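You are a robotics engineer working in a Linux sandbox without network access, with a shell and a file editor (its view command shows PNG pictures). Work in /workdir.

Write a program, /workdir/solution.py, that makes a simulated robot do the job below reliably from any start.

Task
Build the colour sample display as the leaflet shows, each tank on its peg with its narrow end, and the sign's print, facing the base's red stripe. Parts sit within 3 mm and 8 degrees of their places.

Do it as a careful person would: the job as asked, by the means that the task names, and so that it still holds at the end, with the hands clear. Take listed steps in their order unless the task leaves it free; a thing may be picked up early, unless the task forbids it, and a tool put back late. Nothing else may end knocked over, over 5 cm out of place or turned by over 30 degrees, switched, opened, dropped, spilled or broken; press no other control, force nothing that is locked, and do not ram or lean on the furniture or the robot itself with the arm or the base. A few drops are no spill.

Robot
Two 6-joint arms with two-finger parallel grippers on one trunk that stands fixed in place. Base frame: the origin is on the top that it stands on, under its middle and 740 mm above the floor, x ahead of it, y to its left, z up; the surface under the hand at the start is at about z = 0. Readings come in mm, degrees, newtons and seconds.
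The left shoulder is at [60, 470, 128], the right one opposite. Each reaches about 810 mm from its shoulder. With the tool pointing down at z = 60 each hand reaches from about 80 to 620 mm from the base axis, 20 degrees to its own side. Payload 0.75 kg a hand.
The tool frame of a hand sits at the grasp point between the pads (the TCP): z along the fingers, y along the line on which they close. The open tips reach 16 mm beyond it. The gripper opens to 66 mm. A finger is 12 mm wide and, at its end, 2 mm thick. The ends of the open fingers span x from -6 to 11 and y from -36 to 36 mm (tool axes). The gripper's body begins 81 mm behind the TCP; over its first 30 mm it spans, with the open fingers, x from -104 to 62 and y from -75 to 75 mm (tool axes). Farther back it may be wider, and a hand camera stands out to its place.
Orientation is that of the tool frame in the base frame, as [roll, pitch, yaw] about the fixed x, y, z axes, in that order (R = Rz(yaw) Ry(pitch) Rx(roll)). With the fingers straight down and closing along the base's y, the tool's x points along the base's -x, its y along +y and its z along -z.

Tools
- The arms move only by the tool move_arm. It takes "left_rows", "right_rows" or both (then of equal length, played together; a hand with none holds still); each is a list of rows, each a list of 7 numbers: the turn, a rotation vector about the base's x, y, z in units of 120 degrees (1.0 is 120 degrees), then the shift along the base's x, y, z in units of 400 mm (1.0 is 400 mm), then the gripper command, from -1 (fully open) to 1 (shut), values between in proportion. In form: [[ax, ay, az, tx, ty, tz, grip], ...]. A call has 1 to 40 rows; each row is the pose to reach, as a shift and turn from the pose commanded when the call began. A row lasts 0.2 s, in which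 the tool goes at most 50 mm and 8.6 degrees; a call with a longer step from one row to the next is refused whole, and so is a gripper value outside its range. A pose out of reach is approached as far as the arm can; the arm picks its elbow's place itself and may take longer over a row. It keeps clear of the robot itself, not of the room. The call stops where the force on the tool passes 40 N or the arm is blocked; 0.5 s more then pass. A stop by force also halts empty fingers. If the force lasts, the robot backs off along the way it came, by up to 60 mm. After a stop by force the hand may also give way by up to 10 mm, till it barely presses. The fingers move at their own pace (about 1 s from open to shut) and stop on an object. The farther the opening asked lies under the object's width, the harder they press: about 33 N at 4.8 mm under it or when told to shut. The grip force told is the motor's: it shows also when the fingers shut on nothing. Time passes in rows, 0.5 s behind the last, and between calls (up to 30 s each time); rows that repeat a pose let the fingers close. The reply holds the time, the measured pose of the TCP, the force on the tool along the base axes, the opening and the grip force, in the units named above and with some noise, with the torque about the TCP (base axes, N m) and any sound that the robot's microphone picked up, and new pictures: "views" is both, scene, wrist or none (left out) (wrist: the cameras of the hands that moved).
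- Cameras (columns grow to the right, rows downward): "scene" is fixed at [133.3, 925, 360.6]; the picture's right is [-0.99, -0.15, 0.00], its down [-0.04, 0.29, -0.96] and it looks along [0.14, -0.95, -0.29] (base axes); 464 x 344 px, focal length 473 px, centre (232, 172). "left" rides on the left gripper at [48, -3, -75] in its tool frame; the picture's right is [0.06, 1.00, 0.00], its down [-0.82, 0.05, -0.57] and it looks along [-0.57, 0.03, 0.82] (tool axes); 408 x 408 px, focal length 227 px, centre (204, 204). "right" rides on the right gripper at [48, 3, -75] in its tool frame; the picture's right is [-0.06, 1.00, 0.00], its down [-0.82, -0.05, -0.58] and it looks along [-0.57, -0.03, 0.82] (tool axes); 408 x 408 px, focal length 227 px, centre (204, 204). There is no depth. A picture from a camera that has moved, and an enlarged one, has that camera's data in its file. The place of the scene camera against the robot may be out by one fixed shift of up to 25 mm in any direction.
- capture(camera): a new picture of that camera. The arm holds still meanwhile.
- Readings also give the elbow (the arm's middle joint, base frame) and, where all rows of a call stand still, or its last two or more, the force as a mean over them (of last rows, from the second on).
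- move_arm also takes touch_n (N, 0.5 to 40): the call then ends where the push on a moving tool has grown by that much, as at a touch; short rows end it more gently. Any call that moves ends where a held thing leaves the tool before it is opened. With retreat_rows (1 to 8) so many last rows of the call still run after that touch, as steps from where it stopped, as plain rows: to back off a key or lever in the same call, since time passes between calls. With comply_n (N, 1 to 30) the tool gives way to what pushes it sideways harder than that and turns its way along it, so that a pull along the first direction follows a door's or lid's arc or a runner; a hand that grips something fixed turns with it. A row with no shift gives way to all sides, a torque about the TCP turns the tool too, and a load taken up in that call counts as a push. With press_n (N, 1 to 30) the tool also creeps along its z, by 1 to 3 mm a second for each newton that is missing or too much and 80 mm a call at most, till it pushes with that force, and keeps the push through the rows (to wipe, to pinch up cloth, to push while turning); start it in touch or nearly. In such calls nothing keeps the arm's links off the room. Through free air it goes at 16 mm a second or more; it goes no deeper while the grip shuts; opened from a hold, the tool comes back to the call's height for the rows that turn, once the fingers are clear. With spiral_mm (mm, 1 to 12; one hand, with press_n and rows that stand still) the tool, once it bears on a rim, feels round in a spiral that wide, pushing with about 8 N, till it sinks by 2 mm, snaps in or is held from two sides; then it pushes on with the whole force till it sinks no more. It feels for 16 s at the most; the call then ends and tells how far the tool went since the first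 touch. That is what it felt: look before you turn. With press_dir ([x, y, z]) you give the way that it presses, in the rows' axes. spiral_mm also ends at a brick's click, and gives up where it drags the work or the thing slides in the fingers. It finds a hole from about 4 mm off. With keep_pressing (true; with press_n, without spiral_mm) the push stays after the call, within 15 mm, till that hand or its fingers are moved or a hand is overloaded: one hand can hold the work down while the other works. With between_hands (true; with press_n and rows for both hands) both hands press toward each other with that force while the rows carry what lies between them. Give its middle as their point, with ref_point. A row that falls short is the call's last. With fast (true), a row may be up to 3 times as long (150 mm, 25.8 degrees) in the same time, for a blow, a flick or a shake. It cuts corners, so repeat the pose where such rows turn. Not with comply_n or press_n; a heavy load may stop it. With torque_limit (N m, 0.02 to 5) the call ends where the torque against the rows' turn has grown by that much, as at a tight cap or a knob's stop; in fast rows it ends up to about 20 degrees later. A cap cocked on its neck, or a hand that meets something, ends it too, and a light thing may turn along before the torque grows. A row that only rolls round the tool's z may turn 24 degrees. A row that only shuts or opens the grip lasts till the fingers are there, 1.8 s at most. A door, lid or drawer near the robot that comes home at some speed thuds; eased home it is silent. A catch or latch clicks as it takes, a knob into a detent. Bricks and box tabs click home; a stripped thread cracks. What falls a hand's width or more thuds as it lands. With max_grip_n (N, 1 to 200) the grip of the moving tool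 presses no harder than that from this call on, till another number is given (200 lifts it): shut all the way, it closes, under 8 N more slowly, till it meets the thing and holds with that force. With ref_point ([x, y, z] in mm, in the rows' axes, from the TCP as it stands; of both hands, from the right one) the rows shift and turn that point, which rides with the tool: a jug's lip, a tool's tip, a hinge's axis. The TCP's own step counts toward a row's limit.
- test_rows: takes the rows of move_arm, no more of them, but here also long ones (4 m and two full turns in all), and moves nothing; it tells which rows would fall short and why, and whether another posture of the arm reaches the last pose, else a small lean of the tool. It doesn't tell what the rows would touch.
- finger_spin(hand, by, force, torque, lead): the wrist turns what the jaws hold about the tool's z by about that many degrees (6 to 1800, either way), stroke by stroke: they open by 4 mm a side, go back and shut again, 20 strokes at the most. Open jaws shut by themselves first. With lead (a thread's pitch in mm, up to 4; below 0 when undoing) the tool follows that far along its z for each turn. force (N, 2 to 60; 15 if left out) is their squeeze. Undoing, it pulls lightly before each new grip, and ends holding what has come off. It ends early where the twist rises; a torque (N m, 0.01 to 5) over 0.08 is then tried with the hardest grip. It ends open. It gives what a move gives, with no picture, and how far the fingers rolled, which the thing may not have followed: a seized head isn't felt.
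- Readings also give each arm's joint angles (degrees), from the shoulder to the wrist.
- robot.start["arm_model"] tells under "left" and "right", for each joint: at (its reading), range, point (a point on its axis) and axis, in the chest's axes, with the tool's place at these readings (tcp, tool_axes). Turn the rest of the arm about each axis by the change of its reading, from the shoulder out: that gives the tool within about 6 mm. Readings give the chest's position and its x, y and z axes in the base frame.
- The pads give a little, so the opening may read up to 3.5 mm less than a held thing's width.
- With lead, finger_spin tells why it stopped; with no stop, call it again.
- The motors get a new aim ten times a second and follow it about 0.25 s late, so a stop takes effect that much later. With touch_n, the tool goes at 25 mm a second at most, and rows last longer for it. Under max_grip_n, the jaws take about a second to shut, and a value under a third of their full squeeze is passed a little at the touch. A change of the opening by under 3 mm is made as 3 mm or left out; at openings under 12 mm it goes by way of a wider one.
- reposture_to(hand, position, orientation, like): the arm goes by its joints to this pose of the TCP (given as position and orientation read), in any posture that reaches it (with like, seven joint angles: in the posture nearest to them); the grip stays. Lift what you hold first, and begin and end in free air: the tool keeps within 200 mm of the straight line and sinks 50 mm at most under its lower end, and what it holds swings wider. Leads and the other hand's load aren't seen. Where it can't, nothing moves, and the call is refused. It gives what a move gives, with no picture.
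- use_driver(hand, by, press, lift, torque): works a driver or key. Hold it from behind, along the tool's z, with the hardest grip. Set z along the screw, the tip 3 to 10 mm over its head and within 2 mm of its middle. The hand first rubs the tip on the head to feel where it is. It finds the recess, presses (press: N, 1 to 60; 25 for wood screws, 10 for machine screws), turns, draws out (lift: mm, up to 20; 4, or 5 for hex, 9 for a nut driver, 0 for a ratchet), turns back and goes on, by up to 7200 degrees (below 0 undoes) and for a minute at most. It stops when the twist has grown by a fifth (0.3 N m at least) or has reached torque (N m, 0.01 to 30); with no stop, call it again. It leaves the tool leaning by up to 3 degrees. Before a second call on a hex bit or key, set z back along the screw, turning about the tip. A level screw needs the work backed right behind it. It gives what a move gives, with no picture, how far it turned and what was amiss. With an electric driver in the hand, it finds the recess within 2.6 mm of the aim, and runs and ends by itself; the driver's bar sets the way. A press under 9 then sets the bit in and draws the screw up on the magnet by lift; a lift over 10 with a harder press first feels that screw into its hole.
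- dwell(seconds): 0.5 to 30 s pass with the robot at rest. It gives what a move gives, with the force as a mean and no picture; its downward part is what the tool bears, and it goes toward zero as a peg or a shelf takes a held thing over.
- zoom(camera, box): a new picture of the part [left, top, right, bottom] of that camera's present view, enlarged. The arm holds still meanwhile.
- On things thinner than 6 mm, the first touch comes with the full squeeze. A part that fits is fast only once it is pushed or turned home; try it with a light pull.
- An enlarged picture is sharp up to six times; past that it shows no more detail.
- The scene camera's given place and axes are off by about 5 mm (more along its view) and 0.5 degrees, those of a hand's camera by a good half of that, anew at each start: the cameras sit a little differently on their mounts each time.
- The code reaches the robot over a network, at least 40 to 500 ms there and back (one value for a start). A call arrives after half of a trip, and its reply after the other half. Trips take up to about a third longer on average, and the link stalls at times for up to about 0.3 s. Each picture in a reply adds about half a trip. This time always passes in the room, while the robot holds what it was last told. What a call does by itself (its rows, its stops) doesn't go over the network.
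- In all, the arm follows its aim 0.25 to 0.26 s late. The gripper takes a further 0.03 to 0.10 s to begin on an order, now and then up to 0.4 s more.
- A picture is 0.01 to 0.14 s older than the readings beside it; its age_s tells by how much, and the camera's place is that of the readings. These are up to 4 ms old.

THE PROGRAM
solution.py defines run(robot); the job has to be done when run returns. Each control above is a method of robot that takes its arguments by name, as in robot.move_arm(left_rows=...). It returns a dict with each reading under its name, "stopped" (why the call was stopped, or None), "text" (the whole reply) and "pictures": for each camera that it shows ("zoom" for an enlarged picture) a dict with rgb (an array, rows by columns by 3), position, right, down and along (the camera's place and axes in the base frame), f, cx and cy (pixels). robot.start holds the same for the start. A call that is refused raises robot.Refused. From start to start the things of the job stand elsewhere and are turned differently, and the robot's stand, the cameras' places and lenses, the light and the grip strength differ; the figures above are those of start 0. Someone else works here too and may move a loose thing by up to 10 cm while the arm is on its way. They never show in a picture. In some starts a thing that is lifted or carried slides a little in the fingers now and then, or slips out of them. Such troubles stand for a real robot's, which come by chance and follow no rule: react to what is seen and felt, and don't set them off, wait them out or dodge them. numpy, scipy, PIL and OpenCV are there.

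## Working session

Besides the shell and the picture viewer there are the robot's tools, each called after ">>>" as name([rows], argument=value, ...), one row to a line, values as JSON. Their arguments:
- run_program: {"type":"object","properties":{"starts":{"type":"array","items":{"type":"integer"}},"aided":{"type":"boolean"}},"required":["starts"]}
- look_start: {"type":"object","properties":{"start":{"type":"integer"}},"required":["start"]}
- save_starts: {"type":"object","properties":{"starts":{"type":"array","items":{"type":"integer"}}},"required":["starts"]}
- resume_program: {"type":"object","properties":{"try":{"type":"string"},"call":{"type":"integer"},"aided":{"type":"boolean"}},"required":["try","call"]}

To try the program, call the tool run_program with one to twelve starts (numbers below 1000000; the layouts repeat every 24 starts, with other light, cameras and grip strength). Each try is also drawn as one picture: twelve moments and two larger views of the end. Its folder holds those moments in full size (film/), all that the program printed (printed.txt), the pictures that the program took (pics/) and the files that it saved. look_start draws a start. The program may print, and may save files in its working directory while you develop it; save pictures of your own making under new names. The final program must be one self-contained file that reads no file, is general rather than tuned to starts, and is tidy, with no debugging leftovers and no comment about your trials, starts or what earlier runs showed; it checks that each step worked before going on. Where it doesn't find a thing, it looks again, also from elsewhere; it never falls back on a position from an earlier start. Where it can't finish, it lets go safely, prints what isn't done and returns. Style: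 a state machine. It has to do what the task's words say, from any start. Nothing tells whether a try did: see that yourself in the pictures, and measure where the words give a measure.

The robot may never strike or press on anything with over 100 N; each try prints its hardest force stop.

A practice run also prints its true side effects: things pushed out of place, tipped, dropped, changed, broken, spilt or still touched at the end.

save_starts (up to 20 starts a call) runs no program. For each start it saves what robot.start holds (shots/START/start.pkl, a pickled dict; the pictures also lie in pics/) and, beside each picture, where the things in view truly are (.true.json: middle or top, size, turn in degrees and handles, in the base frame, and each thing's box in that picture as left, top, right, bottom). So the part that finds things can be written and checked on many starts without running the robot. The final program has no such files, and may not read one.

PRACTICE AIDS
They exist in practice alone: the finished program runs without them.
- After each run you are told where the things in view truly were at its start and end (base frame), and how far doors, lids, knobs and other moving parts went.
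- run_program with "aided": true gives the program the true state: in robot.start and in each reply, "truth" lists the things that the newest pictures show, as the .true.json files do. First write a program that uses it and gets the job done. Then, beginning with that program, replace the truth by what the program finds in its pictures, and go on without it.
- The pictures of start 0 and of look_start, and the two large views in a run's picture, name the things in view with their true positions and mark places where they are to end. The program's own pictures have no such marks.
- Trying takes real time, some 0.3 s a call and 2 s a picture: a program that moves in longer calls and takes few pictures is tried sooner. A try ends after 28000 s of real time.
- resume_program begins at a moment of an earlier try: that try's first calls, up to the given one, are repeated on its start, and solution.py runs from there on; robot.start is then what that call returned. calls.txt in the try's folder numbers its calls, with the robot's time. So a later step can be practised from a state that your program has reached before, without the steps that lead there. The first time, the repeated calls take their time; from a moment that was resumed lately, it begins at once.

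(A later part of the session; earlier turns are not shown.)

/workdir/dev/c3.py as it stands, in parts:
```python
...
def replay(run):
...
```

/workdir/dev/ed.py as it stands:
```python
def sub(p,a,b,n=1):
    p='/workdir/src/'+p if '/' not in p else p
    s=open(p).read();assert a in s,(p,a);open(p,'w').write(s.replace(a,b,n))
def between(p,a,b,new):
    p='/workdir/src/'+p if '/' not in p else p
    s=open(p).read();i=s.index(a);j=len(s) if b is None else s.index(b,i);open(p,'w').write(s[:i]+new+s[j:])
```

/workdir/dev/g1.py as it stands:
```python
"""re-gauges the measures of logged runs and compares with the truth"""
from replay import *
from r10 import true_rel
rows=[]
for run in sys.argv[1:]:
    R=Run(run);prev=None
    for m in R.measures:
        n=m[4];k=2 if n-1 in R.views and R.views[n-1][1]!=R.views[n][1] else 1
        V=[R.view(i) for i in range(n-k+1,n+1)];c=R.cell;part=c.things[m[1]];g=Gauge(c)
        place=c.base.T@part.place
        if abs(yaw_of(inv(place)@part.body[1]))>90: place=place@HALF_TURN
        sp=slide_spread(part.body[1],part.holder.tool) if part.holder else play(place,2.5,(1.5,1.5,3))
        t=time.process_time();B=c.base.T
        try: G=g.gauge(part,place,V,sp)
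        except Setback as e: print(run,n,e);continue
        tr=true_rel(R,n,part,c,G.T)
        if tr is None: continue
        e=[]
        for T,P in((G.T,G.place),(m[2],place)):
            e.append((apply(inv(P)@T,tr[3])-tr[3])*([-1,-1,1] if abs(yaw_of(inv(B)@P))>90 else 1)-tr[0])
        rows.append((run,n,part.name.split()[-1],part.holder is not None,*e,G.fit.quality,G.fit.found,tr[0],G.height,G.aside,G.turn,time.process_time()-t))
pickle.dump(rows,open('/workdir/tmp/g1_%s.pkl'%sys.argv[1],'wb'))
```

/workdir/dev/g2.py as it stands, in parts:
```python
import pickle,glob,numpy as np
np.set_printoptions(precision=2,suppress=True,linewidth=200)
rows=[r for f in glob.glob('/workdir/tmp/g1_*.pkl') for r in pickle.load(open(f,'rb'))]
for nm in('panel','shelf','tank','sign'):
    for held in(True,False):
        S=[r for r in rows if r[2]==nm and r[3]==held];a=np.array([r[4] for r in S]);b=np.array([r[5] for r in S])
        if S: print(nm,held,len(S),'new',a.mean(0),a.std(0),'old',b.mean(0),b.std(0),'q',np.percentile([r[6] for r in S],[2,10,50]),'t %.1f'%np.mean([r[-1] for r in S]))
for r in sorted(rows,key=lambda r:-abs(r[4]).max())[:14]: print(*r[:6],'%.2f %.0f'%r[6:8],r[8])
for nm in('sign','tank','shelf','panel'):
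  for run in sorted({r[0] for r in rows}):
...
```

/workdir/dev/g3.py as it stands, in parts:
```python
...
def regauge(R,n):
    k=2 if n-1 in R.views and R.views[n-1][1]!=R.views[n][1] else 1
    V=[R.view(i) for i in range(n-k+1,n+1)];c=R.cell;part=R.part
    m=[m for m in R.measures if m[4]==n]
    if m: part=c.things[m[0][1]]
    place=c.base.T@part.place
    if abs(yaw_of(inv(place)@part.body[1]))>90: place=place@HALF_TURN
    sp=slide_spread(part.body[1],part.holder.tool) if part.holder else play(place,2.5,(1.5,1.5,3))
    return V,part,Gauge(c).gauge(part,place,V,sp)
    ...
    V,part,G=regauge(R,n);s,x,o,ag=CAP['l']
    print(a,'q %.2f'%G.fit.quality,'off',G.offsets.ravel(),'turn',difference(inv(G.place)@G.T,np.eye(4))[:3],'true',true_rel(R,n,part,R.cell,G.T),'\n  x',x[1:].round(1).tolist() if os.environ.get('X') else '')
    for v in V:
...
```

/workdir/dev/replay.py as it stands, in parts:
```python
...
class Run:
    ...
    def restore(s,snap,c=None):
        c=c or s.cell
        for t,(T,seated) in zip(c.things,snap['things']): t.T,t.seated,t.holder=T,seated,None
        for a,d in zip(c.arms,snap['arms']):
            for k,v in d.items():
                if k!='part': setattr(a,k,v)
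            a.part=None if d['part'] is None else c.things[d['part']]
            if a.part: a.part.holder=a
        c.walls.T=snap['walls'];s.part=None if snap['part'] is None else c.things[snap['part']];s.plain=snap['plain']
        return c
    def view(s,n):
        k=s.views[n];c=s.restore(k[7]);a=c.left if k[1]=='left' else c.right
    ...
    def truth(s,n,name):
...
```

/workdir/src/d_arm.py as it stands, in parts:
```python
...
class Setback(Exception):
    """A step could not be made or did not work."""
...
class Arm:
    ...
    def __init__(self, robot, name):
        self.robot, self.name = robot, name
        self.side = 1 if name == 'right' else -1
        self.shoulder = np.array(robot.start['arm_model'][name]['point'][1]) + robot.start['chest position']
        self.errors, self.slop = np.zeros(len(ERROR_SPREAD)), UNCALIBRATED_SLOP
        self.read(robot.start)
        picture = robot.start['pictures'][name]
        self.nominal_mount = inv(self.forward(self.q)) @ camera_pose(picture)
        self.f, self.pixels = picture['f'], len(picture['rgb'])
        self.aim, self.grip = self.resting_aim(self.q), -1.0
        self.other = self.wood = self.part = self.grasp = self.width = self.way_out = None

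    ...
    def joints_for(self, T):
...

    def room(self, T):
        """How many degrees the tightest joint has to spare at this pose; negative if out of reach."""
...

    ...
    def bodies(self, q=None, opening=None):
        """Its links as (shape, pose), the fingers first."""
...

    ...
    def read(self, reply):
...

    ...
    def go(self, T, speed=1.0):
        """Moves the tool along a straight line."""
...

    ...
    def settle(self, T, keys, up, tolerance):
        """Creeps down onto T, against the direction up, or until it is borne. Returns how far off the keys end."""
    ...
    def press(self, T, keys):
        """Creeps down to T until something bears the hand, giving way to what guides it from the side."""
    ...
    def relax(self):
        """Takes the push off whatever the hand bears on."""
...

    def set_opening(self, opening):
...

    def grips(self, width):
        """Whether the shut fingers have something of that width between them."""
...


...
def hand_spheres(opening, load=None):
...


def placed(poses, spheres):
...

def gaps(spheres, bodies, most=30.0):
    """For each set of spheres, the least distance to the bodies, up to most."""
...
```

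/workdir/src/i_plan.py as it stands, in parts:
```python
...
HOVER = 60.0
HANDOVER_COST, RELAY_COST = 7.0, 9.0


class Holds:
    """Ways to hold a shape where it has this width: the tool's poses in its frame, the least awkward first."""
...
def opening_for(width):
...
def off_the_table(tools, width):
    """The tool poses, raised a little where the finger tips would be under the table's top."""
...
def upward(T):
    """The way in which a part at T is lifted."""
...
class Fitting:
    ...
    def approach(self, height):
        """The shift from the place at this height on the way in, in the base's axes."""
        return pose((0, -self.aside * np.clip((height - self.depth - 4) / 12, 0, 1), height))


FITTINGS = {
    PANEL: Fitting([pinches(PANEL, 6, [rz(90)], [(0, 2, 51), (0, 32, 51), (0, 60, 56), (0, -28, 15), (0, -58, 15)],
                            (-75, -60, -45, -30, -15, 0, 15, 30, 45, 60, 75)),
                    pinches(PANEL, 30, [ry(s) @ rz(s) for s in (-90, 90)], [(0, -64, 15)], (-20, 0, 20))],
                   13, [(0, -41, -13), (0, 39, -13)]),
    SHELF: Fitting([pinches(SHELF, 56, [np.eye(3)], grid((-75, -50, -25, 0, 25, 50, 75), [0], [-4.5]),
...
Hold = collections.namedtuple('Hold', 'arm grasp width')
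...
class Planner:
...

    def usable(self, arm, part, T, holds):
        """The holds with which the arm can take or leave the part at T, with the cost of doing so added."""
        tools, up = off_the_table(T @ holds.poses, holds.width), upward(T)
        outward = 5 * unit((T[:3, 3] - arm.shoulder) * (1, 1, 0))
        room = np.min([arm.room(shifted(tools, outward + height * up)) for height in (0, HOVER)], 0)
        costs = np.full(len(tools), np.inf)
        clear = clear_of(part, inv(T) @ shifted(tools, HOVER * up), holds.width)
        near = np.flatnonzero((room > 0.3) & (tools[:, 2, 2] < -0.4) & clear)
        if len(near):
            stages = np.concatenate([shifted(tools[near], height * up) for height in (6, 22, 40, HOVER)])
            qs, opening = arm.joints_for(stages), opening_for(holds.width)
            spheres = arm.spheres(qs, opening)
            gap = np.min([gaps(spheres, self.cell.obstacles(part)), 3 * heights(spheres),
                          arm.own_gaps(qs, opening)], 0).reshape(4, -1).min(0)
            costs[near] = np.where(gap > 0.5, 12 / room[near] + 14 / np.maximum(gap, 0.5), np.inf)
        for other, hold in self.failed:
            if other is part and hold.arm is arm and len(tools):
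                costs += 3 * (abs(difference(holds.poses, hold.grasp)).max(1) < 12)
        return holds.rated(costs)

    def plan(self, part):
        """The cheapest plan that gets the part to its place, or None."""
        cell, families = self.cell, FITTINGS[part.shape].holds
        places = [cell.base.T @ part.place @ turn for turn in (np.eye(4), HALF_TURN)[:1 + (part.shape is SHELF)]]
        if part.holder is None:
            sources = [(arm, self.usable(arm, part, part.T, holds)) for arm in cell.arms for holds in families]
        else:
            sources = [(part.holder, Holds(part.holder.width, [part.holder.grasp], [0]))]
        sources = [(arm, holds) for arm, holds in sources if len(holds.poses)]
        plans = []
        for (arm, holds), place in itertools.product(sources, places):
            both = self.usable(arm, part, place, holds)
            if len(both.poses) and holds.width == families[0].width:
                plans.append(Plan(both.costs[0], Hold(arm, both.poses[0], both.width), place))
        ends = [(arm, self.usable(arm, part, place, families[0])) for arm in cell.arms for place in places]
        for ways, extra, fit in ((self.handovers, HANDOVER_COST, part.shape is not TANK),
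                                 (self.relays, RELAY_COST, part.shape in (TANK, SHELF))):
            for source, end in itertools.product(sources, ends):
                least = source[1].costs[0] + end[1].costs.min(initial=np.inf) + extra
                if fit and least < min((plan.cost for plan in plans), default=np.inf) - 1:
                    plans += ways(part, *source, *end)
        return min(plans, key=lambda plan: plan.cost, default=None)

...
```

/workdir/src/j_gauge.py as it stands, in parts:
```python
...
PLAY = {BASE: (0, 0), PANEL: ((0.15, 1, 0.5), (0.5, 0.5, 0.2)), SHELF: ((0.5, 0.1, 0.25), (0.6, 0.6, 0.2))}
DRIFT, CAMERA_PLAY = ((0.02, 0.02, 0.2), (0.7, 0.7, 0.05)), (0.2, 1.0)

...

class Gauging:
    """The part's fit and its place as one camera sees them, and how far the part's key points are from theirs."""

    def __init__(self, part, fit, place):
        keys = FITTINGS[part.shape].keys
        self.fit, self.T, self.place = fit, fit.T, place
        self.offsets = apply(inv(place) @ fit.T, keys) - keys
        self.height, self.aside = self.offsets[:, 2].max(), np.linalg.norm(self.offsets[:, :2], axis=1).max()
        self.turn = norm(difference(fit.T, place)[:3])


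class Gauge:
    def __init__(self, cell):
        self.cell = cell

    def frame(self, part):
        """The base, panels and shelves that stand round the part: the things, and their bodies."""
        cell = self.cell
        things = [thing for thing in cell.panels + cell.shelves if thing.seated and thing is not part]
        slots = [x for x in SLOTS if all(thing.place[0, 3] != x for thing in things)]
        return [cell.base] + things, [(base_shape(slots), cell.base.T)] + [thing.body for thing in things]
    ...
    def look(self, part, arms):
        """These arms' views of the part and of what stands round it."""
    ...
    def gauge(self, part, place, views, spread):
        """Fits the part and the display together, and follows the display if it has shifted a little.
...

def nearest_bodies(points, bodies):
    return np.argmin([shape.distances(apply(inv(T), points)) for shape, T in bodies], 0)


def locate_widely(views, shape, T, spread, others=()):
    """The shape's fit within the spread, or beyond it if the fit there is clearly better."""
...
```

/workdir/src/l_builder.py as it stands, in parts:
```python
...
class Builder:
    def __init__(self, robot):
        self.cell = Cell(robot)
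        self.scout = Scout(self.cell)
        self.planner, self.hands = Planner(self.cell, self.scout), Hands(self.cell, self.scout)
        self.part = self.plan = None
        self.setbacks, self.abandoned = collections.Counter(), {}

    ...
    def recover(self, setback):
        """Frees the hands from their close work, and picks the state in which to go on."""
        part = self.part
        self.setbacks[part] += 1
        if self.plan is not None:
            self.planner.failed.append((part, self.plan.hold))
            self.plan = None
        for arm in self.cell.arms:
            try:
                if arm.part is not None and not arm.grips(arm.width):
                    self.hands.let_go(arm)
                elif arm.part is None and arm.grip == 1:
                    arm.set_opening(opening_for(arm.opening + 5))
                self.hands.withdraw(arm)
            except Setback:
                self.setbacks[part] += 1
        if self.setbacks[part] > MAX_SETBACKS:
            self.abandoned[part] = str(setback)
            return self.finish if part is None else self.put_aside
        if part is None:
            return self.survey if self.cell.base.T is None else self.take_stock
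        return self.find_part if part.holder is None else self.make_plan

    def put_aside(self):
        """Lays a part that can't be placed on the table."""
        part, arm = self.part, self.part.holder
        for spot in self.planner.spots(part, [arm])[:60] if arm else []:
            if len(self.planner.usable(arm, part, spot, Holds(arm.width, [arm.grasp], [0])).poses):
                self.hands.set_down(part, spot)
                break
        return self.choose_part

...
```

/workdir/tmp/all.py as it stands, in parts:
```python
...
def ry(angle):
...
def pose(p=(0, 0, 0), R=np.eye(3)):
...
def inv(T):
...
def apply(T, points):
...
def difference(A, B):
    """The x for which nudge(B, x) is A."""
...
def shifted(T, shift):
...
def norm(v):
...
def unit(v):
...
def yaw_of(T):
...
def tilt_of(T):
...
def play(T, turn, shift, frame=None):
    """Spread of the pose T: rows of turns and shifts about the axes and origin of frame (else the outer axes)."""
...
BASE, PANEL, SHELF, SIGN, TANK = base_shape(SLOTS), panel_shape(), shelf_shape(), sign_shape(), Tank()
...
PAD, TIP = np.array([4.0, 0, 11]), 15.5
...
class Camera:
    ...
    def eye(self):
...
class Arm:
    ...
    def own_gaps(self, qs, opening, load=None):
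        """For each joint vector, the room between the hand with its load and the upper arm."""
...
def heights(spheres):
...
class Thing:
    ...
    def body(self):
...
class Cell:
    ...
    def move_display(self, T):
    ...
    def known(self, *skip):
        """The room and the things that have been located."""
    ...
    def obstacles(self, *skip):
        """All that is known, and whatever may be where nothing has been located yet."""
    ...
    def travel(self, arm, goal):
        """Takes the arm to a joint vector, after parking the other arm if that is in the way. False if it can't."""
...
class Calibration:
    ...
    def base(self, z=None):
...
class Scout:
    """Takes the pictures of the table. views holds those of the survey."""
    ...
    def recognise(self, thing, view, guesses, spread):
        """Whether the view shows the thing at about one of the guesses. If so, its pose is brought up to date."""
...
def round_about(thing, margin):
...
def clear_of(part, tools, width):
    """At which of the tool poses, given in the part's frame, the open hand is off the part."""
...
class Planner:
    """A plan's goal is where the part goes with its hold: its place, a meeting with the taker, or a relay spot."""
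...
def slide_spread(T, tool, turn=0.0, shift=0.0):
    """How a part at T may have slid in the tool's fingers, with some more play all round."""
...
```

View /workdir/tmp/o.png

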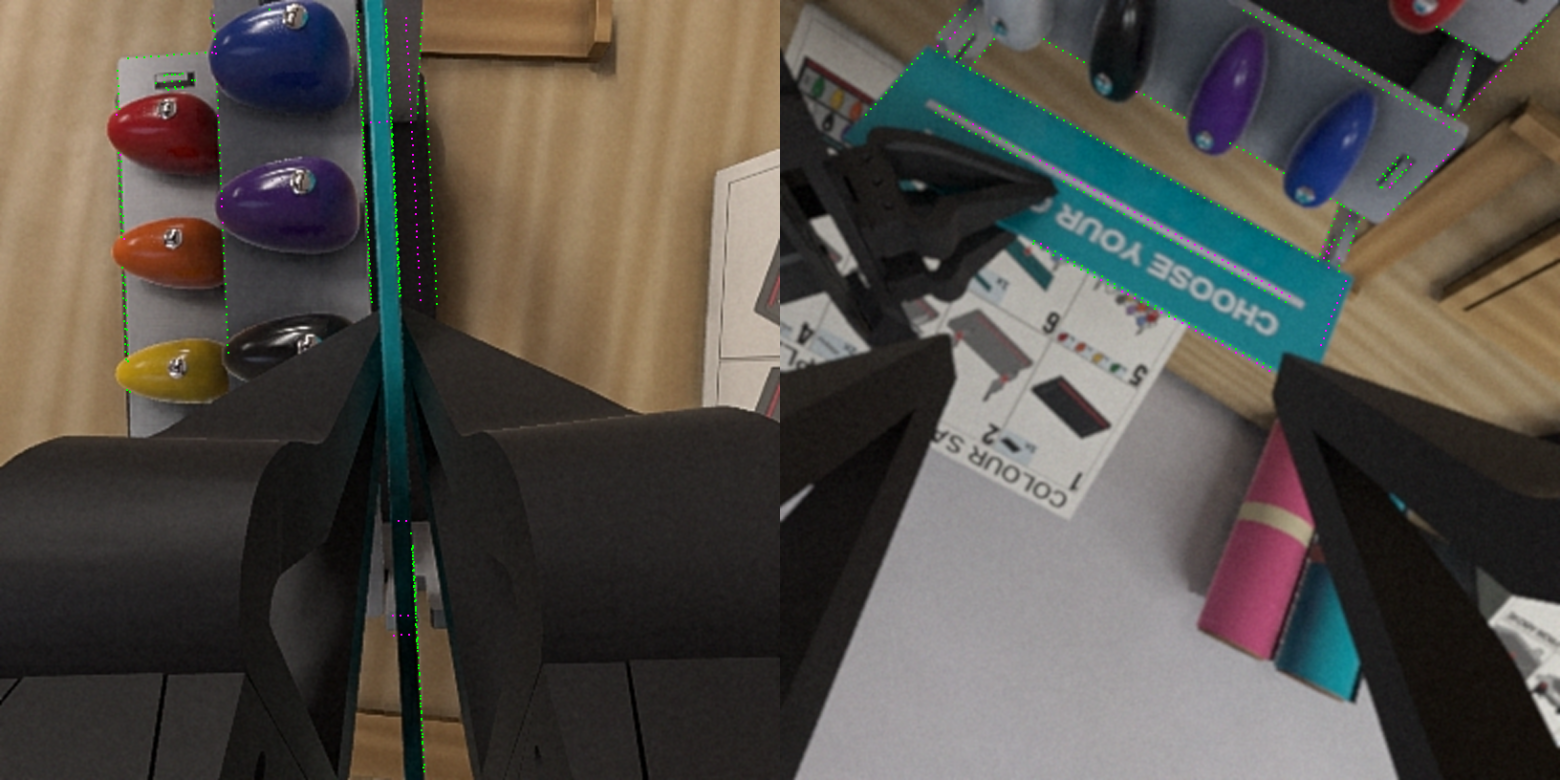

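```bash
cd /workdir; cat > src/k_hands.py <<'E'


# ----------------------------------------------------------------------------------------------
# Handling: picking a part up, passing it on, and seating it. A step that doesn't work raises a Setback.
# ----------------------------------------------------------------------------------------------
PAD_KEYS = PAD + np.outer((-12, 12), X)
SKEW_IN_FINGERS = {PANEL: (0.8, 0.8), SIGN: (0.8, 0.8), SHELF: (2.5, 0.8), TANK: (2, 3)}
SEATING_TRIES = 7


def squared(hold, grasp):
    """The grasp as flat pads allow it: the hold's own, slid and turned in their plane only."""
    slide = pose(-PAD) @ inv(hold.grasp) @ grasp @ pose(PAD)
    turn = ry(np.degrees(np.arctan2(slide[0, 2], slide[2, 2])))
    return hold.grasp @ pose(PAD + slide[:3, 3] * (1, 0, 1), turn) @ pose(-PAD)


def expect_slide(part, turn=0.0, shift=0.0):
    """Sets the held part square between the pads, and returns how it may have slid there, with some more play."""
    arm, (roll, yaw) = part.holder, SKEW_IN_FINGERS[part.shape]
    arm.grasp = squared(arm.hold, arm.grasp)
    return play(part.body[1], np.array([roll, 5, yaw]) + turn, np.array([3.5, 0.8, 3.5]) + shift, arm.tool @ pose(PAD))


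class Hands:
    def __init__(self, cell, scout, planner):
        self.cell, self.scout, self.planner, self.gauge = cell, scout, planner, Gauge(cell)

    def reach(self, arm, tool):
        """Travels to a pose from which close work begins, and to which the hand goes back after it."""
        if not self.cell.travel(arm, arm.joints_for(tool)):
            raise Setback('no free way')
        arm.way_out = tool

    def withdraw(self, arm):
        way_out, arm.way_out = arm.way_out, None
        if way_out is not None:
            arm.go(way_out, 0.5)

    def close_on(self, part, T, hold, tool, up):
        """Brings the open fingers in along -up to the tool pose and shuts them on the part at T."""
        arm = hold.arm
        arm.go(shifted(tool, 9 * up), 0.5)
        if arm.settle(tool, PAD_KEYS, up, 1.4) > 4.5:
            raise Setback('the fingers did not get round the part')
        arm.set_opening(0)
        if not arm.grips(hold.width):
            raise Setback('the fingers did not shut on the part')
        arm.part, arm.hold, arm.grasp, part.holder = part, hold, squared(hold, inv(T) @ arm.tool), arm

    def let_go(self, arm):
        arm.relax()
        part, arm.part = arm.part, None
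        if part.holder is arm:
            part.T, part.holder = part.body[1], None
        arm.set_opening(opening_for(arm.hold.width))

    def check_grip(self, arm):
        if not arm.grips(arm.hold.width):
            raise Setback('the part has left the fingers')

    def pick(self, part, hold):
        arm = hold.arm
        arm.set_opening(opening_for(hold.width))
        for _ in range(3):
            planned, up = part.T, upward(part.T)
            self.reach(arm, shifted(off_the_table(planned @ hold.grasp, hold.width), HOVER * up))
            view = self.cell.look(arm, round_about(part, 12))
            if not self.scout.recognise(part, view, [planned], lambda T: 0.6 * part.kind.spread(T)):
                raise Setback('the part is not where it was')
            if norm(difference(part.T @ hold.grasp, planned @ hold.grasp)) < 10:
                break
        tool = off_the_table(part.T @ hold.grasp, hold.width)
        arm.way_out = shifted(tool, HOVER * up)
        self.close_on(part, part.T, hold, tool, up)
        arm.go(shifted(tool, 20 * up), 0.3)
        self.withdraw(arm)
        self.check_grip(arm)

    def hand_over(self, part, meeting, take):
        giver, taker = part.holder, take.arm
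        taker.set_opening(opening_for(take.width))
        self.reach(giver, meeting @ giver.grasp)
        giver.way_out = None
        self.reach(taker, part.body[1] @ take.grasp @ pose(-HOVER * Z))
        self.check_grip(giver)
        view, spread = self.cell.look(taker, round_about(part, 12)), expect_slide(part, 0.5, 1.5)
        fit = locate_widely([view], *part.body, spread)
        if fit.quality < 0.45:
            raise Setback('the part does not show in the other hand')
        giver.grasp, tool = inv(fit.T) @ giver.tool, fit.T @ take.grasp
        spheres = placed(tool[None], hand_spheres(opening_for(take.width)))
        if gaps(spheres, giver.bodies())[0] < 4 or taker.room(tool) < 1:
            raise Setback('the part has slid too far for this hold')
        taker.way_out = tool @ pose(-HOVER * Z)
        self.close_on(part, fit.T, take, tool, -tool[:3, 2])
        taker.way_out, giver.way_out = None, giver.tool @ pose(-HOVER * Z)
        self.let_go(giver)
        self.withdraw(giver)
        self.check_grip(taker)

    def set_down(self, part, spot):
        arm = part.holder
        self.reach(arm, shifted(spot @ arm.grasp, HOVER * Z))
        self.check_grip(arm)
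        view, spread = self.cell.look(arm, round_about(part, 10)), expect_slide(part)
        fit = locate_widely([view], *part.body, spread)
        if fit.quality > 0.5:
            arm.grasp = squared(arm.hold, inv(fit.T) @ arm.tool)
        tool = off_the_table(spot @ arm.grasp, arm.hold.width)
        arm.go(shifted(tool, 10 * Z), 0.4)
        arm.press(shifted(tool, -2 * Z), PAD_KEYS)
        self.let_go(arm)
        part.T = spot
        self.withdraw(arm)

    def seat(self, part, place):
        """Puts the part in, gauging it against the display on the way, and lets go once it is home."""
        def tool_at(height, aside=0):
            return shifted(seen.place @ arm.grasp, cell.base.T[:3, :3] @ (fitting.approach(height) + aside))

        def gauged():
            self.check_grip(arm)
            views, spread = self.gauge.look(part, arms), expect_slide(part)
            gauging = self.gauge.gauge(part, cell.base.T @ spot, views, spread)
            if gauging.fit.quality < 0.45 or gauging.fit.found < 15:
                raise Setback('the part does not show in the hand')
            arm.grasp = inv(gauging.T) @ arm.tool
            return gauging

        def post_observer():
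            stages = [arm.joints_for(shifted(place @ arm.grasp, height * Z)) for height in (HOVER, 0)]
            if len(arms) == 1 and self.gauge.post_observer(arm.other, part, place, stages):
                arms.append(arm.other)

        cell, arm, fitting = self.cell, part.holder, FITTINGS[part.shape]
        arms, spot, depth = [arm], inv(cell.base.T) @ place, fitting.depth
        self.reach(arm, shifted(place @ arm.grasp, cell.base.T[:3, :3] @ fitting.approach(HOVER)))
        if part.shape is not TANK:
            post_observer()
        seen = gauged()
        for attempt in range(SEATING_TRIES):
            if not self.planner.can_leave(arm, part, place):
                raise Setback('the part has slid too far for this hold')
            arm.way_out = tool_at(HOVER)
            arm.go(tool_at(depth + 14), 0.5)
            if attempt == 1:
                post_observer()
            seen, aside = gauged(), (attempt > 1) * cell.rng.normal(0, 0.9, 3) * fitting.weights * (1, 1, 0)
            keys = apply(inv(arm.grasp), fitting.keys)
            arm.settle(tool_at(depth + 2.5, aside), keys, Z, 0.9)
            arm.press(tool_at(0 if depth < 15 else depth - 8, aside), keys)
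            seen = gauged()
            for _ in range(3):
                if seen.home or seen.height > depth - 3.5 or seen.aside > 8:
                    break
                if seen.height < 3:
                    arm.go(shifted(arm.tool, 5 * Z), 0.3)
                arm.press(tool_at(0), apply(inv(arm.grasp), fitting.keys))
                seen = gauged()
            if seen.home:
                break
            arm.go(shifted(arm.tool, (depth + 2 - min(seen.offsets[:, 2].min(), depth - 3)) * Z), 0.3)
        else:
            raise Setback('the part does not go in')
        self.let_go(arm)
        self.withdraw(arm)
        part.T = cell.base.T @ part.place
        self.gauge.confirm(part, self.gauge.look(part, arms))
E
cat > dev/e1.py <<'E'
from ed import *
sub('d_arm.py',"self.part = self.grasp = self.width = self.way_out","self.part = self.hold = self.grasp = self.way_out")
sub('i_plan.py',"return pose((0, -self.aside * np.clip((height - self.depth - 4) / 12, 0, 1), height))","return np.array([0, -self.aside * np.clip((height - self.depth - 4) / 10, 0, 1), height])")
sub('i_plan.py',"Holds(part.holder.width,","Holds(part.holder.hold.width,")
sub('i_plan.py',"    def plan(self, part):",'''    def can_leave(self, arm, part, T):
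        """Whether the arm can leave the part at T as it holds it now."""
        return len(self.usable(arm, part, T, Holds(arm.hold.width, [arm.grasp], [0]), 0).poses) > 0

    def plan(self, part):''')
sub('i_plan.py',"def usable(self, arm, part, T, holds):","def usable(self, arm, part, T, holds, spare=1.0):")
sub('i_plan.py',"near = np.flatnonzero((room > 0.3)","near = np.flatnonzero((room > 0.8 * spare - 0.5)")
sub('i_plan.py',"costs[near] = np.where(gap > 0.5, 12 / room[near] + 14 / np.maximum(gap, 0.5), np.inf)","""sight = gaps(placed(tools[near], SIGHT_LINE), self.cell.obstacles(part))
            awkward = 12 / np.maximum(room[near], 0.3) + 14 / np.maximum(gap, 0.5) + np.maximum(14 - sight, 0) / 3
            costs[near] = np.where(gap > 2 * spare - 1.5, awkward, np.inf)""")
sub('i_plan.py',"HANDOVER_COST, RELAY_COST = 7.0, 9.0\n","HANDOVER_COST, RELAY_COST = 7.0, 9.0\nSIGHT_LINE = np.linspace((42, 0, -62, 0), (22, 0, -20, 0), 5)\n")
sub('j_gauge.py',"""        self.turn = norm(difference(fit.T, place)[:3])
""","""        self.turn = norm(difference(fit.T, place)[:3])
        self.home = self.height < 2.8 and self.turn < 6 and self.aside < HOME[part.shape]
""")
sub('j_gauge.py',"DRIFT, CAMERA_PLAY","HOME = {PANEL: 3.5, SHELF: 3.5, SIGN: 2.0, TANK: 4.5}\nDRIFT, CAMERA_PLAY")
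sub('j_gauge.py',"""

def nearest_bodies""",'''
    def confirm(self, part, views):
        """Marks a part that has been let go as seated, unless the views show it elsewhere."""
        place = self.cell.base.T @ part.place
        seen = self.gauge(part, place, views, play(place, (1, 1, 2), (1, 1, 0.5)))
        if seen.fit.quality < 0.6 or not seen.home:
            free = self.gauge(part, self.cell.base.T @ part.place, views, play(place, 4, 3))
            if free.fit.quality > seen.fit.quality + 0.1 or not seen.home:
                seen = free
        part.T, part.seated = seen.T, seen.fit.quality > 0.45 and seen.height < 3.5 and seen.turn < 7.5
        part.seated &= seen.aside < HOME[part.shape] + 0.7
        if not part.seated:
            raise Setback('the part is not home')
        self.cell.move_display(self.cell.base.T)


def nearest_bodies''')
sub('/workdir/dev/replay.py',"""            if a.part: a.part.holder=a
""","""            if a.part:
                a.part.holder=a;G=a.grasp;y=np.round(G[:3,1]);Rr=Rotation.align_vectors([y],[G[:3,1]])[0].as_matrix()@G[:3,:3];p=apply(G,PAD)*(1-abs(y))
                a.hold=Hold(a,d.get('held',pose(p-Rr@PAD,Rr)),d['width'])
""")
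sub('/workdir/dev/g1.py',"slide_spread(part.body[1],part.holder.tool)","expect_slide(part)")
sub('/workdir/dev/g3.py',"slide_spread(part.body[1],part.holder.tool)","expect_slide(part)")
sub('/workdir/dev/g1.py',"else play(place,2.5,(1.5,1.5,3))","else play(place,(1,1,2),(1,1,0.5))")
sub('/workdir/dev/g1.py',"G.turn,time","G.turn,difference(inv(squared(part.holder.hold,inv(G.T)@part.holder.tool)@pose(PAD))@inv(G.T)@part.holder.tool@pose(PAD),np.eye(4))[[0,2,4]] if part.holder else None,part.holder and part.holder.name,G.home,time")
E
python3 -c "
import sys;sys.path.insert(0,'dev');exec(open('dev/e1.py').read())"
cat >> dev/g2.py <<'E'
for nm in('sign','panel','shelf','tank'):
  print(nm,*[f"\n  {run} {a[0]} {np.mean(S,0)} {np.std(S,0)}" for run in sorted({r[0] for r in rows}) for a in('left','right') for S in [[r[12] for r in rows if r[2]==nm and r[0]==run and r[13]==a]] if S and nm in ('sign','panel')],np.sqrt(np.mean([r[12]**2 for r in rows if r[2]==nm and r[3]],0)))
for r in rows:
    if (abs(r[8][2])<2 and np.hypot(*r[8][:2])<2.5)!=r[14]: print('home?',r[14],*r[:4],r[8],'%.1f %.1f %.1f'%r[9:12])
E
(cd dev; python3 g1.py 14_1 14_2 14_3 & python3 g1.py 14_4 14_6 14_7; wait; python3 g2.py | grep -v "^\(shelf\|panel\) 14")
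```

```text
panel True 49 new [0.25 0.33 0.44] [0.68 0.75 0.46] old [ 0.36  1.09 -0.84] [0.9  2.31 3.43] q [0.72 0.78 0.85] t 1.3
panel False 12 new [ 0.15  0.17 -0.45] [0.47 0.68 0.05] old [0.31 0.09 0.02] [0.5  0.77 0.32] q [0.7  0.72 0.81] t 1.1
shelf True 69 new [ 0.01 -0.29  0.51] [0.8  0.5  0.47] old [ 0.04 -0.32  0.56] [0.91 0.52 0.61] q [0.81 0.82 0.88] t 1.9
shelf False 12 new [-0.04 -0.23  0.38] [0.45 0.48 0.16] old [-0.1  -0.3   0.89] [0.53 0.54 0.23] q [0.8  0.81 0.89] t 1.8
tank True 235 new [ 0.14  0.2  -0.49] [0.68 1.58 1.11] old [ 0.16  0.32 -0.44] [0.7  1.58 1.11] q [0.6  0.65 0.76] t 1.4
tank False 61 new [ 0.19 -0.08  0.39] [0.65 0.98 0.05] old [ 0.26 -0.02 -0.63] [0.67 1.2  2.49] q [0.57 0.63 0.76] t 1.6
sign True 151 new [-0.06 -0.12  0.17] [3.24 0.64 2.47] old [-1.28  1.46 -1.82] [6.23 1.56 6.88] q [0.73 0.8  0.86] t 2.5
sign False 5 new [-7.29 -0.47  5.97] [15.22  1.04 11.92] old [-7.77 -0.07  5.76] [14.67  0.48 12.55] q [0.56 0.64 0.8 ] t 2.6
14_6 1197 sign False [-37.71  -2.42  29.8 ] [-37.1   -0.64  30.87] 0.54 356 [ 38.42  -0.39 -29.  ]
14_1 1467 sign True [  0.42   1.45 -29.1 ] [  0.57   1.49 -28.84] 0.63 324 [ 0.41 -2.4  24.  ]
14_6 1170 sign True [-26.31   0.09   1.03] [-25.4    1.28   0.9 ] 0.85 405 [27.43 -1.51 41.  ]
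14_6 1097 sign True [-19.03   1.31  -0.82] [-15.11   3.24   4.08] 0.70 387 [18.6  -3.22  0.  ]
14_6 1102 sign True [-14.35   2.24  -4.45] [-18.79   3.27  -6.3 ] 0.78 401 [18.79 -4.21 60.  ]
14_6 1043 sign True [-8.12  0.4   0.15] [-7.38  3.06 -0.14] 0.80 480 [ 6.44 -3.55 28.  ]
14_3 305 tank True [ 0.03  5.77 -1.98] [ 0.75  3.53 -0.92] 0.57 42 [-0.6  -7.02 24.6 ]
14_1 757 sign True [ 5.42 -1.24  1.34] [ 5.29  1.05 -0.18] 0.83 378 [-5.39 -0.57 42.  ]
14_1 794 sign True [ 4.55 -0.44  0.6 ] [ 1.17  3.08 -1.71] 0.85 381 [-3.83 -3.82 28.  ]
14_6 1072 sign True [-4.27  0.31  0.65] [-14.06   3.1    0.02] 0.89 489 [12.33 -2.41 15.  ]
14_1 775 sign True [ 4.23 -0.95  1.08] [ 4.02  2.01 -1.07] 0.84 381 [-4.54 -1.7  28.  ]
14_6 607 tank True [ 0.04 -4.14 -1.17] [ 0.22 -4.3  -2.44] 0.61 27 [-1.06  4.48  8.6 ]
14_1 779 sign True [ 4.03 -0.93  0.48] [ 3.37  1.88 -1.15] 0.81 367 [-5.81 -3.54 42.  ]
14_7 764 tank True [ 1.12  3.97 -0.21] [ 0.44  3.96 -0.3 ] 0.74 58 [ 1.17 -6.44 57.6 ]
sign 14_1 80 [ 1.19 -0.39  0.49] [0.95 0.53 0.39] home 0 
sign 14_2 5 [ 0.21  0.93 -0.03] [0.66 0.42 0.29] home 3 [1.11 0.03 0.  ]
sign 14_3 21 [-0.8  -0.13  0.19] [0.72 0.42 0.61] home 7 [1.81 0.9  0.  ]
sign 14_4 5 [-0.13 -0.03  0.76] [1.35 0.29 0.84] home 2 [-0.9   0.64  0.  ]
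sign 14_6 32 [-0.66  0.18  0.37] [0.81 0.54 0.33] home 2 [22.53 -2.46 -0.5 ]
sign 14_7 3 [ 0.4  -0.06 -0.01] [0.4  0.13 0.42] home 2 [-1.3   0.67  0.  ]
tank 14_1 31 [ 0.37  0.12 -0.04] [0.45 1.64 0.91] home 19 [-0.49  0.09 -0.24]
tank 14_2 42 [ 0.54  0.29 -0.57] [0.63 0.83 1.07] home 26 [-0.44 -0.08 -0.17]
tank 14_3 37 [-0.25  1.18 -0.6 ] [0.48 1.47 1.2 ] home 20 [ 0.2  -0.35 -0.  ]
tank 14_4 27 [-0.   -0.24 -0.66] [0.79 0.99 1.08] home 18 [-0.79  0.47 -0.23]
tank 14_6 41 [-0.14 -1.13 -0.23] [0.55 1.47 0.95] home 20 [-0.37  0.29 -0.3 ]
tank 14_7 57 [ 0.23  0.73 -0.71] [0.73 1.6  1.17] home 33 [ 0.31  0.5  -0.13]
sign 
  14_1 l [-0.37 -0.04  0.13] [0.22 0.21 0.2 ] 
  14_1 r [ 0.14 -0.24 -0.1 ] [0.16 0.17 0.04] 
  14_2 l [ 0.09 -0.05  0.3 ] [0.16 0.27 0.18] 
  14_3 l [-0.16 -0.19  0.25] [0.23 0.15 0.11] 
  14_4 l [ 0.01  0.07 -0.05] [0.19 0.29 0.02] 
  14_6 l [-0.1  -0.3  -0.41] [0.38 0.35 0.27] 
  14_7 l [0.21 0.32 0.25] [0.24 0.09 0.14] [0.35 0.31 0.31]
panel 
  14_1 l [ 0.04 -0.12  0.25] [0.33 0.21 0.11] 
  14_2 l [ 0.09 -0.26  0.26] [0.19 0.19 0.06] 
  14_2 r [-0.1   0.24  0.03] [0.08 0.16 0.11] 
  14_3 l [ 0.13 -0.12  0.26] [0.26 0.19 0.14] 
  14_4 l [ 0.05 -0.11  0.05] [0.17 0.22 0.07] 
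  14_4 r [ 0.36  0.34 -0.47] [0.74 0.2  0.32] 
  14_6 l [-0.14 -0.14 -0.51] [0.22 0.1  0.04] 
  14_7 l [-0.17 -0.02 -0.14] [0.64 0.41 0.1 ] [0.51 0.3  0.4 ]
shelf [0.34 0.16 0.34]
tank [0.22 0.89 0.25]
home? True 14_1 451 tank True [ 2.61 -0.34 -0.4 ] -1.9 3.4 1.0
home? True 14_1 647 tank True [-3.73  0.41  0.6 ] 0.6 3.8 0.7
home? True 14_2 283 shelf True [2.61 1.04 0.8 ] 1.3 2.6 0.1
home? True 14_2 331 shelf True [2.61 1.04 0.8 ] 1.4 1.8 0.2
home? True 14_2 346 shelf True [2.61 1.04 0.8 ] 1.3 1.8 0.1
home? True 14_2 362 shelf True [2.61 1.04 0.8 ] 1.6 1.8 0.6
home? True 14_2 382 shelf True [3.61 1.06 0.8 ] 1.8 1.8 1.0
home? True 14_2 407 shelf True [2.61 1.04 0.8 ] 1.5 1.8 0.0
home? True 14_2 445 shelf True [2.61 1.04 0.8 ] 1.6 2.3 0.3
home? True 14_2 848 tank True [-2.47 -0.63 -0.4 ] 0.9 0.3 1.5
home? True 14_3 850 sign True [2.96 0.97 0.  ] 1.1 1.4 1.3
home? False 14_3 942 sign True [-0.04  1.18  0.  ] 2.0 2.1 1.2
home? True 14_4 623 tank True [-3.25  1.32 -0.4 ] -0.1 2.8 1.1
home? True 14_4 656 tank True [-2.92  0.7   0.6 ] 0.8 2.0 2.0
home? True 14_4 775 tank True [-3.11  0.83  0.6 ] -2.1 4.0 1.2
home? True 14_7 148 panel True [1.73 1.96 0.5 ] 1.0 1.1 2.0
home? True 14_7 492 tank True [-2.46  0.76 -0.4 ] -0.5 2.5 2.7
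home? True 14_7 563 tank True [3.58 1.44 0.6 ] 0.9 3.8 3.8
home? True 14_7 581 tank True [2.53 0.49 0.6 ] -1.8 3.6 3.7
```

```bash
cd /workdir; cat > dev/e1.py <<'E'
from ed import *
sub('k_hands.py',"{PANEL: (0.8, 0.8), SIGN: (0.8, 0.8), SHELF: (2.5, 0.8), TANK: (2, 3)}","{PANEL: (0.6, 0.5), SIGN: (0.5, 0.5), SHELF: (2.5, 0.5), TANK: (2, 3)}")
sub('k_hands.py',"np.array([3.5, 0.8, 3.5])","np.array([3.5, 0.6, 3.5])")
sub('j_gauge.py',"HOME = {PANEL: 3.5, SHELF: 3.5, SIGN: 2.0, TANK: 4.5}\n","")
between('j_gauge.py',"class Gauging:","class Gauge:",'''class Gauging:
    """The part's fit and its place as one camera sees them, and how far the part's key points are from theirs.

    Tabs and pegs centre a part that is down on them, and the frame sways with the hand. Only the sign can be down
    and yet adrift along its slots.
    """

    def __init__(self, part, fit, place):
        keys = FITTINGS[part.shape].keys
        offsets = apply(inv(place) @ fit.T, keys) - keys
        self.fit, self.T, self.place = fit, fit.T, place
        self.lowest, self.height = np.sort(offsets[:, 2])
        self.aside, self.turn = np.linalg.norm(offsets[:, :2], axis=1).max(), norm(difference(fit.T, place)[:3])
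        self.adrift = abs(offsets[0, 0]) * (part.shape is SIGN)

    def home(self, allowance=0.0):
        return self.height < 2.8 + allowance and self.adrift < 1.4 + allowance and self.aside < 7 and self.turn < 7


''')
between('j_gauge.py',"        if seen.fit.quality < 0.6 or not seen.home:","        if not part.seated:",'''        if seen.fit.quality < 0.6 or not seen.home(0.8):
            free = self.gauge(part, self.cell.base.T @ part.place, views, play(place, 4, 3))
            if free.fit.quality > seen.fit.quality + 0.1 or not seen.home(0.8):
                seen = free
        part.T, part.seated = seen.T, seen.fit.quality > 0.45 and seen.home(0.8)
''')
sub('k_hands.py',"if seen.home or","if seen.home() or")
sub('k_hands.py',"if seen.home:","if seen.home():")
sub('k_hands.py',"min(seen.offsets[:, 2].min(), depth - 3)","min(seen.lowest, depth - 3)")
sub('l_builder.py',"self.planner, self.hands = Planner(self.cell, self.scout), Hands(self.cell, self.scout)","self.planner = Planner(self.cell, self.scout)\n        self.hands = Hands(self.cell, self.scout, self.planner)")
sub('l_builder.py',"arm.grips(arm.width)","arm.grips(arm.hold.width)")
sub('l_builder.py',"if len(self.planner.usable(arm, part, spot, Holds(arm.width, [arm.grasp], [0])).poses):","if self.planner.can_leave(arm, part, spot):")
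sub('/workdir/dev/g1.py',"G.home,","G.home(),")
sub('/workdir/dev/g3.py',"G.offsets.ravel()","np.array([G.lowest,G.height,G.aside,G.adrift])")
E
python3 -c "
import sys;sys.path.insert(0,'dev');exec(open('dev/e1.py').read())"
grep -n "plan None\|SETBACK" runs/014_start0/trace.txt | head -3; grep -B6 -m1 "plan None" runs/014_start0/trace.txt | cut -c1-200;  grep -B3 "plan None" runs/014_start1/trace.txt | cut -c1-200 | head -12; grep -B3 "plan None" runs/014_start7/trace.txt | cut -c1-200 | head -8
cat > dev/p1.py <<'E'
"""why the planner finds nothing at RUN CALL"""
from replay import *
R=Run(sys.argv[1]);n=int(sys.argv[2]);k=[k for k in R.states if k[2]<=n and k[1]=='make_plan'][-1];c=R.restore(k[3]);part=R.part
sc=Scout(c);sc.bare=lambda p:np.ones(p.shape[:-1],bool);pl=Planner(c,sc)
print(part.name,part.T[:3,3],yaw_of(part.T),tilt_of(part.T),[ (t['centre'],t['yaw'],t['tilt']) for t in R.truth(k[2],part.name.split()[0])],'rack',c.rack.T[:3,3],yaw_of(c.rack.T))
for T,lab in((part.T,'src'),(c.base.T@part.place,'dst')):
  for arm in c.arms:
    for H in FITTINGS[part.shape].holds:
        tools,up=off_the_table(T@H.poses,H.width),upward(T);out=5*unit((T[:3,3]-arm.shoulder)*(1,1,0))
        room=np.min([arm.room(shifted(tools,out+h*up)) for h in(0,HOVER)],0);clear=clear_of(part,inv(T)@shifted(tools,HOVER*up),H.width)
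        near=np.flatnonzero((room>.3)&(tools[:,2,2]<-.4)&clear);print(lab,arm.name,H.width,'reach',(room>.3).sum(),'near',len(near),'usable',len(pl.usable(arm,part,T,H).poses))
        if len(near) and lab=='src':
            qs=arm.joints_for(np.concatenate([shifted(tools[near],h*up) for h in(6,22,40,HOVER)]));S=arm.spheres(qs,opening_for(H.width));f=lambda g:g.reshape(4,-1).min(0).round(0)[:12]
            print('   floor',f(3*heights(S)),'own',f(arm.own_gaps(qs,opening_for(H.width))))
            for t in c.known(part):
                g=f(gaps(S,[t.body]))
                if g.min()<3: print('   ',t.name,g)
print(pl.plan(part))
E
```

```text
47:[168 296s] !!! SETBACK the part does not go in openings [5.0, 65.9]
59:[206 342s]  plan None 0.1s
60:[206 342s] !!! SETBACK there is no way to take it to its place openings [65.9, 65.9]
[188 320s]   settle 12 steps, off 3.5
[196 329s]   press 8 steps [-0.4 -0.2  0. ] -0.3 push [  1.8   3.1 -18. ]
[198 329s]   measure anchor 0.82/58 7.0 anchor 0.89/341 1.0 q 0.70/233 d [ 0.1 -0.4 -0.1  0.2  0.5 -0.7] rel [ 0.3  0.3 -0.2  0.2 -0.4 -1. ] 1.3s
[203 335s]   measure anchor 0.78/75 3.1 anchor 0.89/356 1.0 q 0.86/389 d [ 0.  -0.2 -0.1  0.2  0.2  0.4] rel [ 0.   0.2 -0.1 -0.2 -0.2  0.4] 0.5s
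[203 335s] == find_part side panel
[206 342s]  recognise side panel True [337.4 440.3  16.1] y-98.5 t0.5 d [ 0.5 -0.7  0.   0.1  0.8  0.2] q [0.84] 0.1s
[206 342s]  plan None 0.1s
[196 346s]   measure anchor 0.93/304 0.4 anchor 0.86/463 1.2 q 0.91/485 d [ 0.2 -1.3 -0.  -0.9  0.4  0.5] rel [ 1.3 -0.  -0.  -0.5 -0.8  0.5] 0.7s
[196 346s] == find_part shelf
[198 351s]  recognise shelf True [502.2 119.8  16.2] y-91.9 t17.6 d [ 0.1  7.6 -0.1  1.4  0.6  1.9] q [0.82] 0.5s
[198 351s]  plan None 0.3s
[198 351s] !!! SETBACK there is no way to take it to its place openings [65.8, 66.1]
[198 351s] == find_part shelf
[200 354s]  recognise shelf True [502.9 119.8  15.8] y-92.1 t17.1 d [-0.2 -0.5 -0.2  0.7 -0.  -0.4] q [0.76] 0.1s
[200 354s]  plan None 0.4s
[200 354s] !!! SETBACK there is no way to take it to its place openings [65.8, 66.1]
[200 354s] == find_part shelf
[202 357s]  recognise shelf True [502.2 120.1  16.3] y-91.9 t18.0 d [ 0.2  0.8  0.2 -0.7  0.4  0.5] q [0.82] 0.1s
[202 357s]  plan None 0.4s
[1004 1517s]   measure anchor 0.76/264 1.8 q 0.87/87 d [ 1.   1.3  0.5 -0.1 -0.1  0.4] rel [-1.2  1.1  0.5  0.  -0.1  0.4] 0.2s
[1004 1517s] == find_part orange tank
[1007 1523s]  recognise orange tank True [ 615.4 -199.    -1.6] y13.9 t0.2 d [-0.1  0.2 -1.5 -0.3  1.3 -1.6] q [0.86, 0.42] 0.6s
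[1007 1523s]  plan None 0.1s
```

```bash
cd /workdir/dev; python3 p1.py 14_0 206; python3 p1.py 14_1 198; python3 p1.py 14_7 1007; grep -n "pick side" -A3 ../runs/014_start0/trace.txt | cut -c1-200; grep -n "identify" ../runs/014_start0/trace.txt | head -3
```

```text
side panel [337.4  440.29  16.12] -98.52370416753163 0.48969197077619536 [([341.0, 23.0, 66.0], -170.0, 0), ([339.0, 440.0, 64.0], -98.0, 0)] rack [321.75 396.3   16.89] -98.53182770963178
src left 6 reach 23 near 8 usable 6
   floor [206. 206. 206. 206. 206.  97.  97.  97.] own [30. 30. 30. 30. 30. 30. 30. -1.]
    clutter [22. 20. 22. 19. 15.  3.  0. -5.]
src left 30 reach 12 near 0 usable 0
src right 6 reach 0 near 0 usable 0
src right 30 reach 0 near 0 usable 0
dst left 6 reach 18 near 8 usable 1
dst left 30 reach 10 near 0 usable 0
dst right 6 reach 39 near 11 usable 1
dst right 30 reach 4 near 0 usable 0
None
shelf [502.25 119.81  16.21] -91.92431705291753 17.593123578124573 [([504.0, 121.0, 15.0], -92.0, 17), ([275.0, 51.0, 57.0], -82.0, 0), ([395.0, 248.0, 8.0], 3.0, 0), ([400.0, -178.0, 8.0], 1.0, 0)] rack [290.22 360.24  19.83] -85.79507524937401
src left 56 reach 23 near 23 usable 0
   floor [15. 15. 15. 15. 15. 15. 15. 15. 15. 15. 15. 15.] own [30. 30. 30. 30. 30. 30. 30. 30. 30. 30. 30. 30.]
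    fixtures [-12.   7. -19.   0.  -9. -10. -21. -20.  -0. -12. -11. -22.]
    leaflet [-10.  -8.   3.  -8.   4.   4.  -3.   7.  -4.  -5.   9.   7.]
src right 56 reach 0 near 0 usable 0
dst left 56 reach 60 near 60 usable 55
dst right 56 reach 31 near 31 usable 26
None
orange tank [ 615.42 -199.01   -1.59] 13.918287028334714 0.22629303995010952 [([610.0, -207.0, 13.0], 12.0, 0)] rack [427.12 399.95  17.31] -84.94530463240507
src left 29.5 reach 0 near 0 usable 0
src left 52 reach 0 near 0 usable 0
src right 29.5 reach 0 near 0 usable 0
src right 52 reach 9 near 9 usable 0
   floor [ 21.  21.  21.  21.  21.  21. -26.  21.  21.] own [30. 30. 30. 30. 30. 30. 30. 30. 30.]
    leaflet [-16. -11.  -6. -13.  -1.  -8.   3.  -3.   1.]
    yellow tank [30. 30. 30. 30. 21. 30.  8. 17.  0.]
dst left 29.5 reach 22 near 22 usable 12
dst left 52 reach 18 near 18 usable 0
dst right 29.5 reach 10 near 10 usable 6
dst right 52 reach 11 near 11 usable 0
None
23:[64 175s] == pick side panel
24-[68 182s]  recognise side panel True [330.9 396.1  16.5] y-98.6 t0.4 d [ 0.3 -0.   0.1 -0.3  0.  -0.2] q [0.91] 0.1s
25-[72 187s]   settle 3 steps, off 0.9
26-[73 188s]   closed 5.0
7:[60 139s]  identify leaflet [507.2  54.2   2.2] y-93.0 t0.1 0.5s
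8:[60 139s]  identify stock [322.3 397.2  16.3] y-98.6 t0.4 2.0s
10:[62 147s]  identify shelf [ 276.4 -161.4   21.4] y8.8 t1.5 1.0s
```

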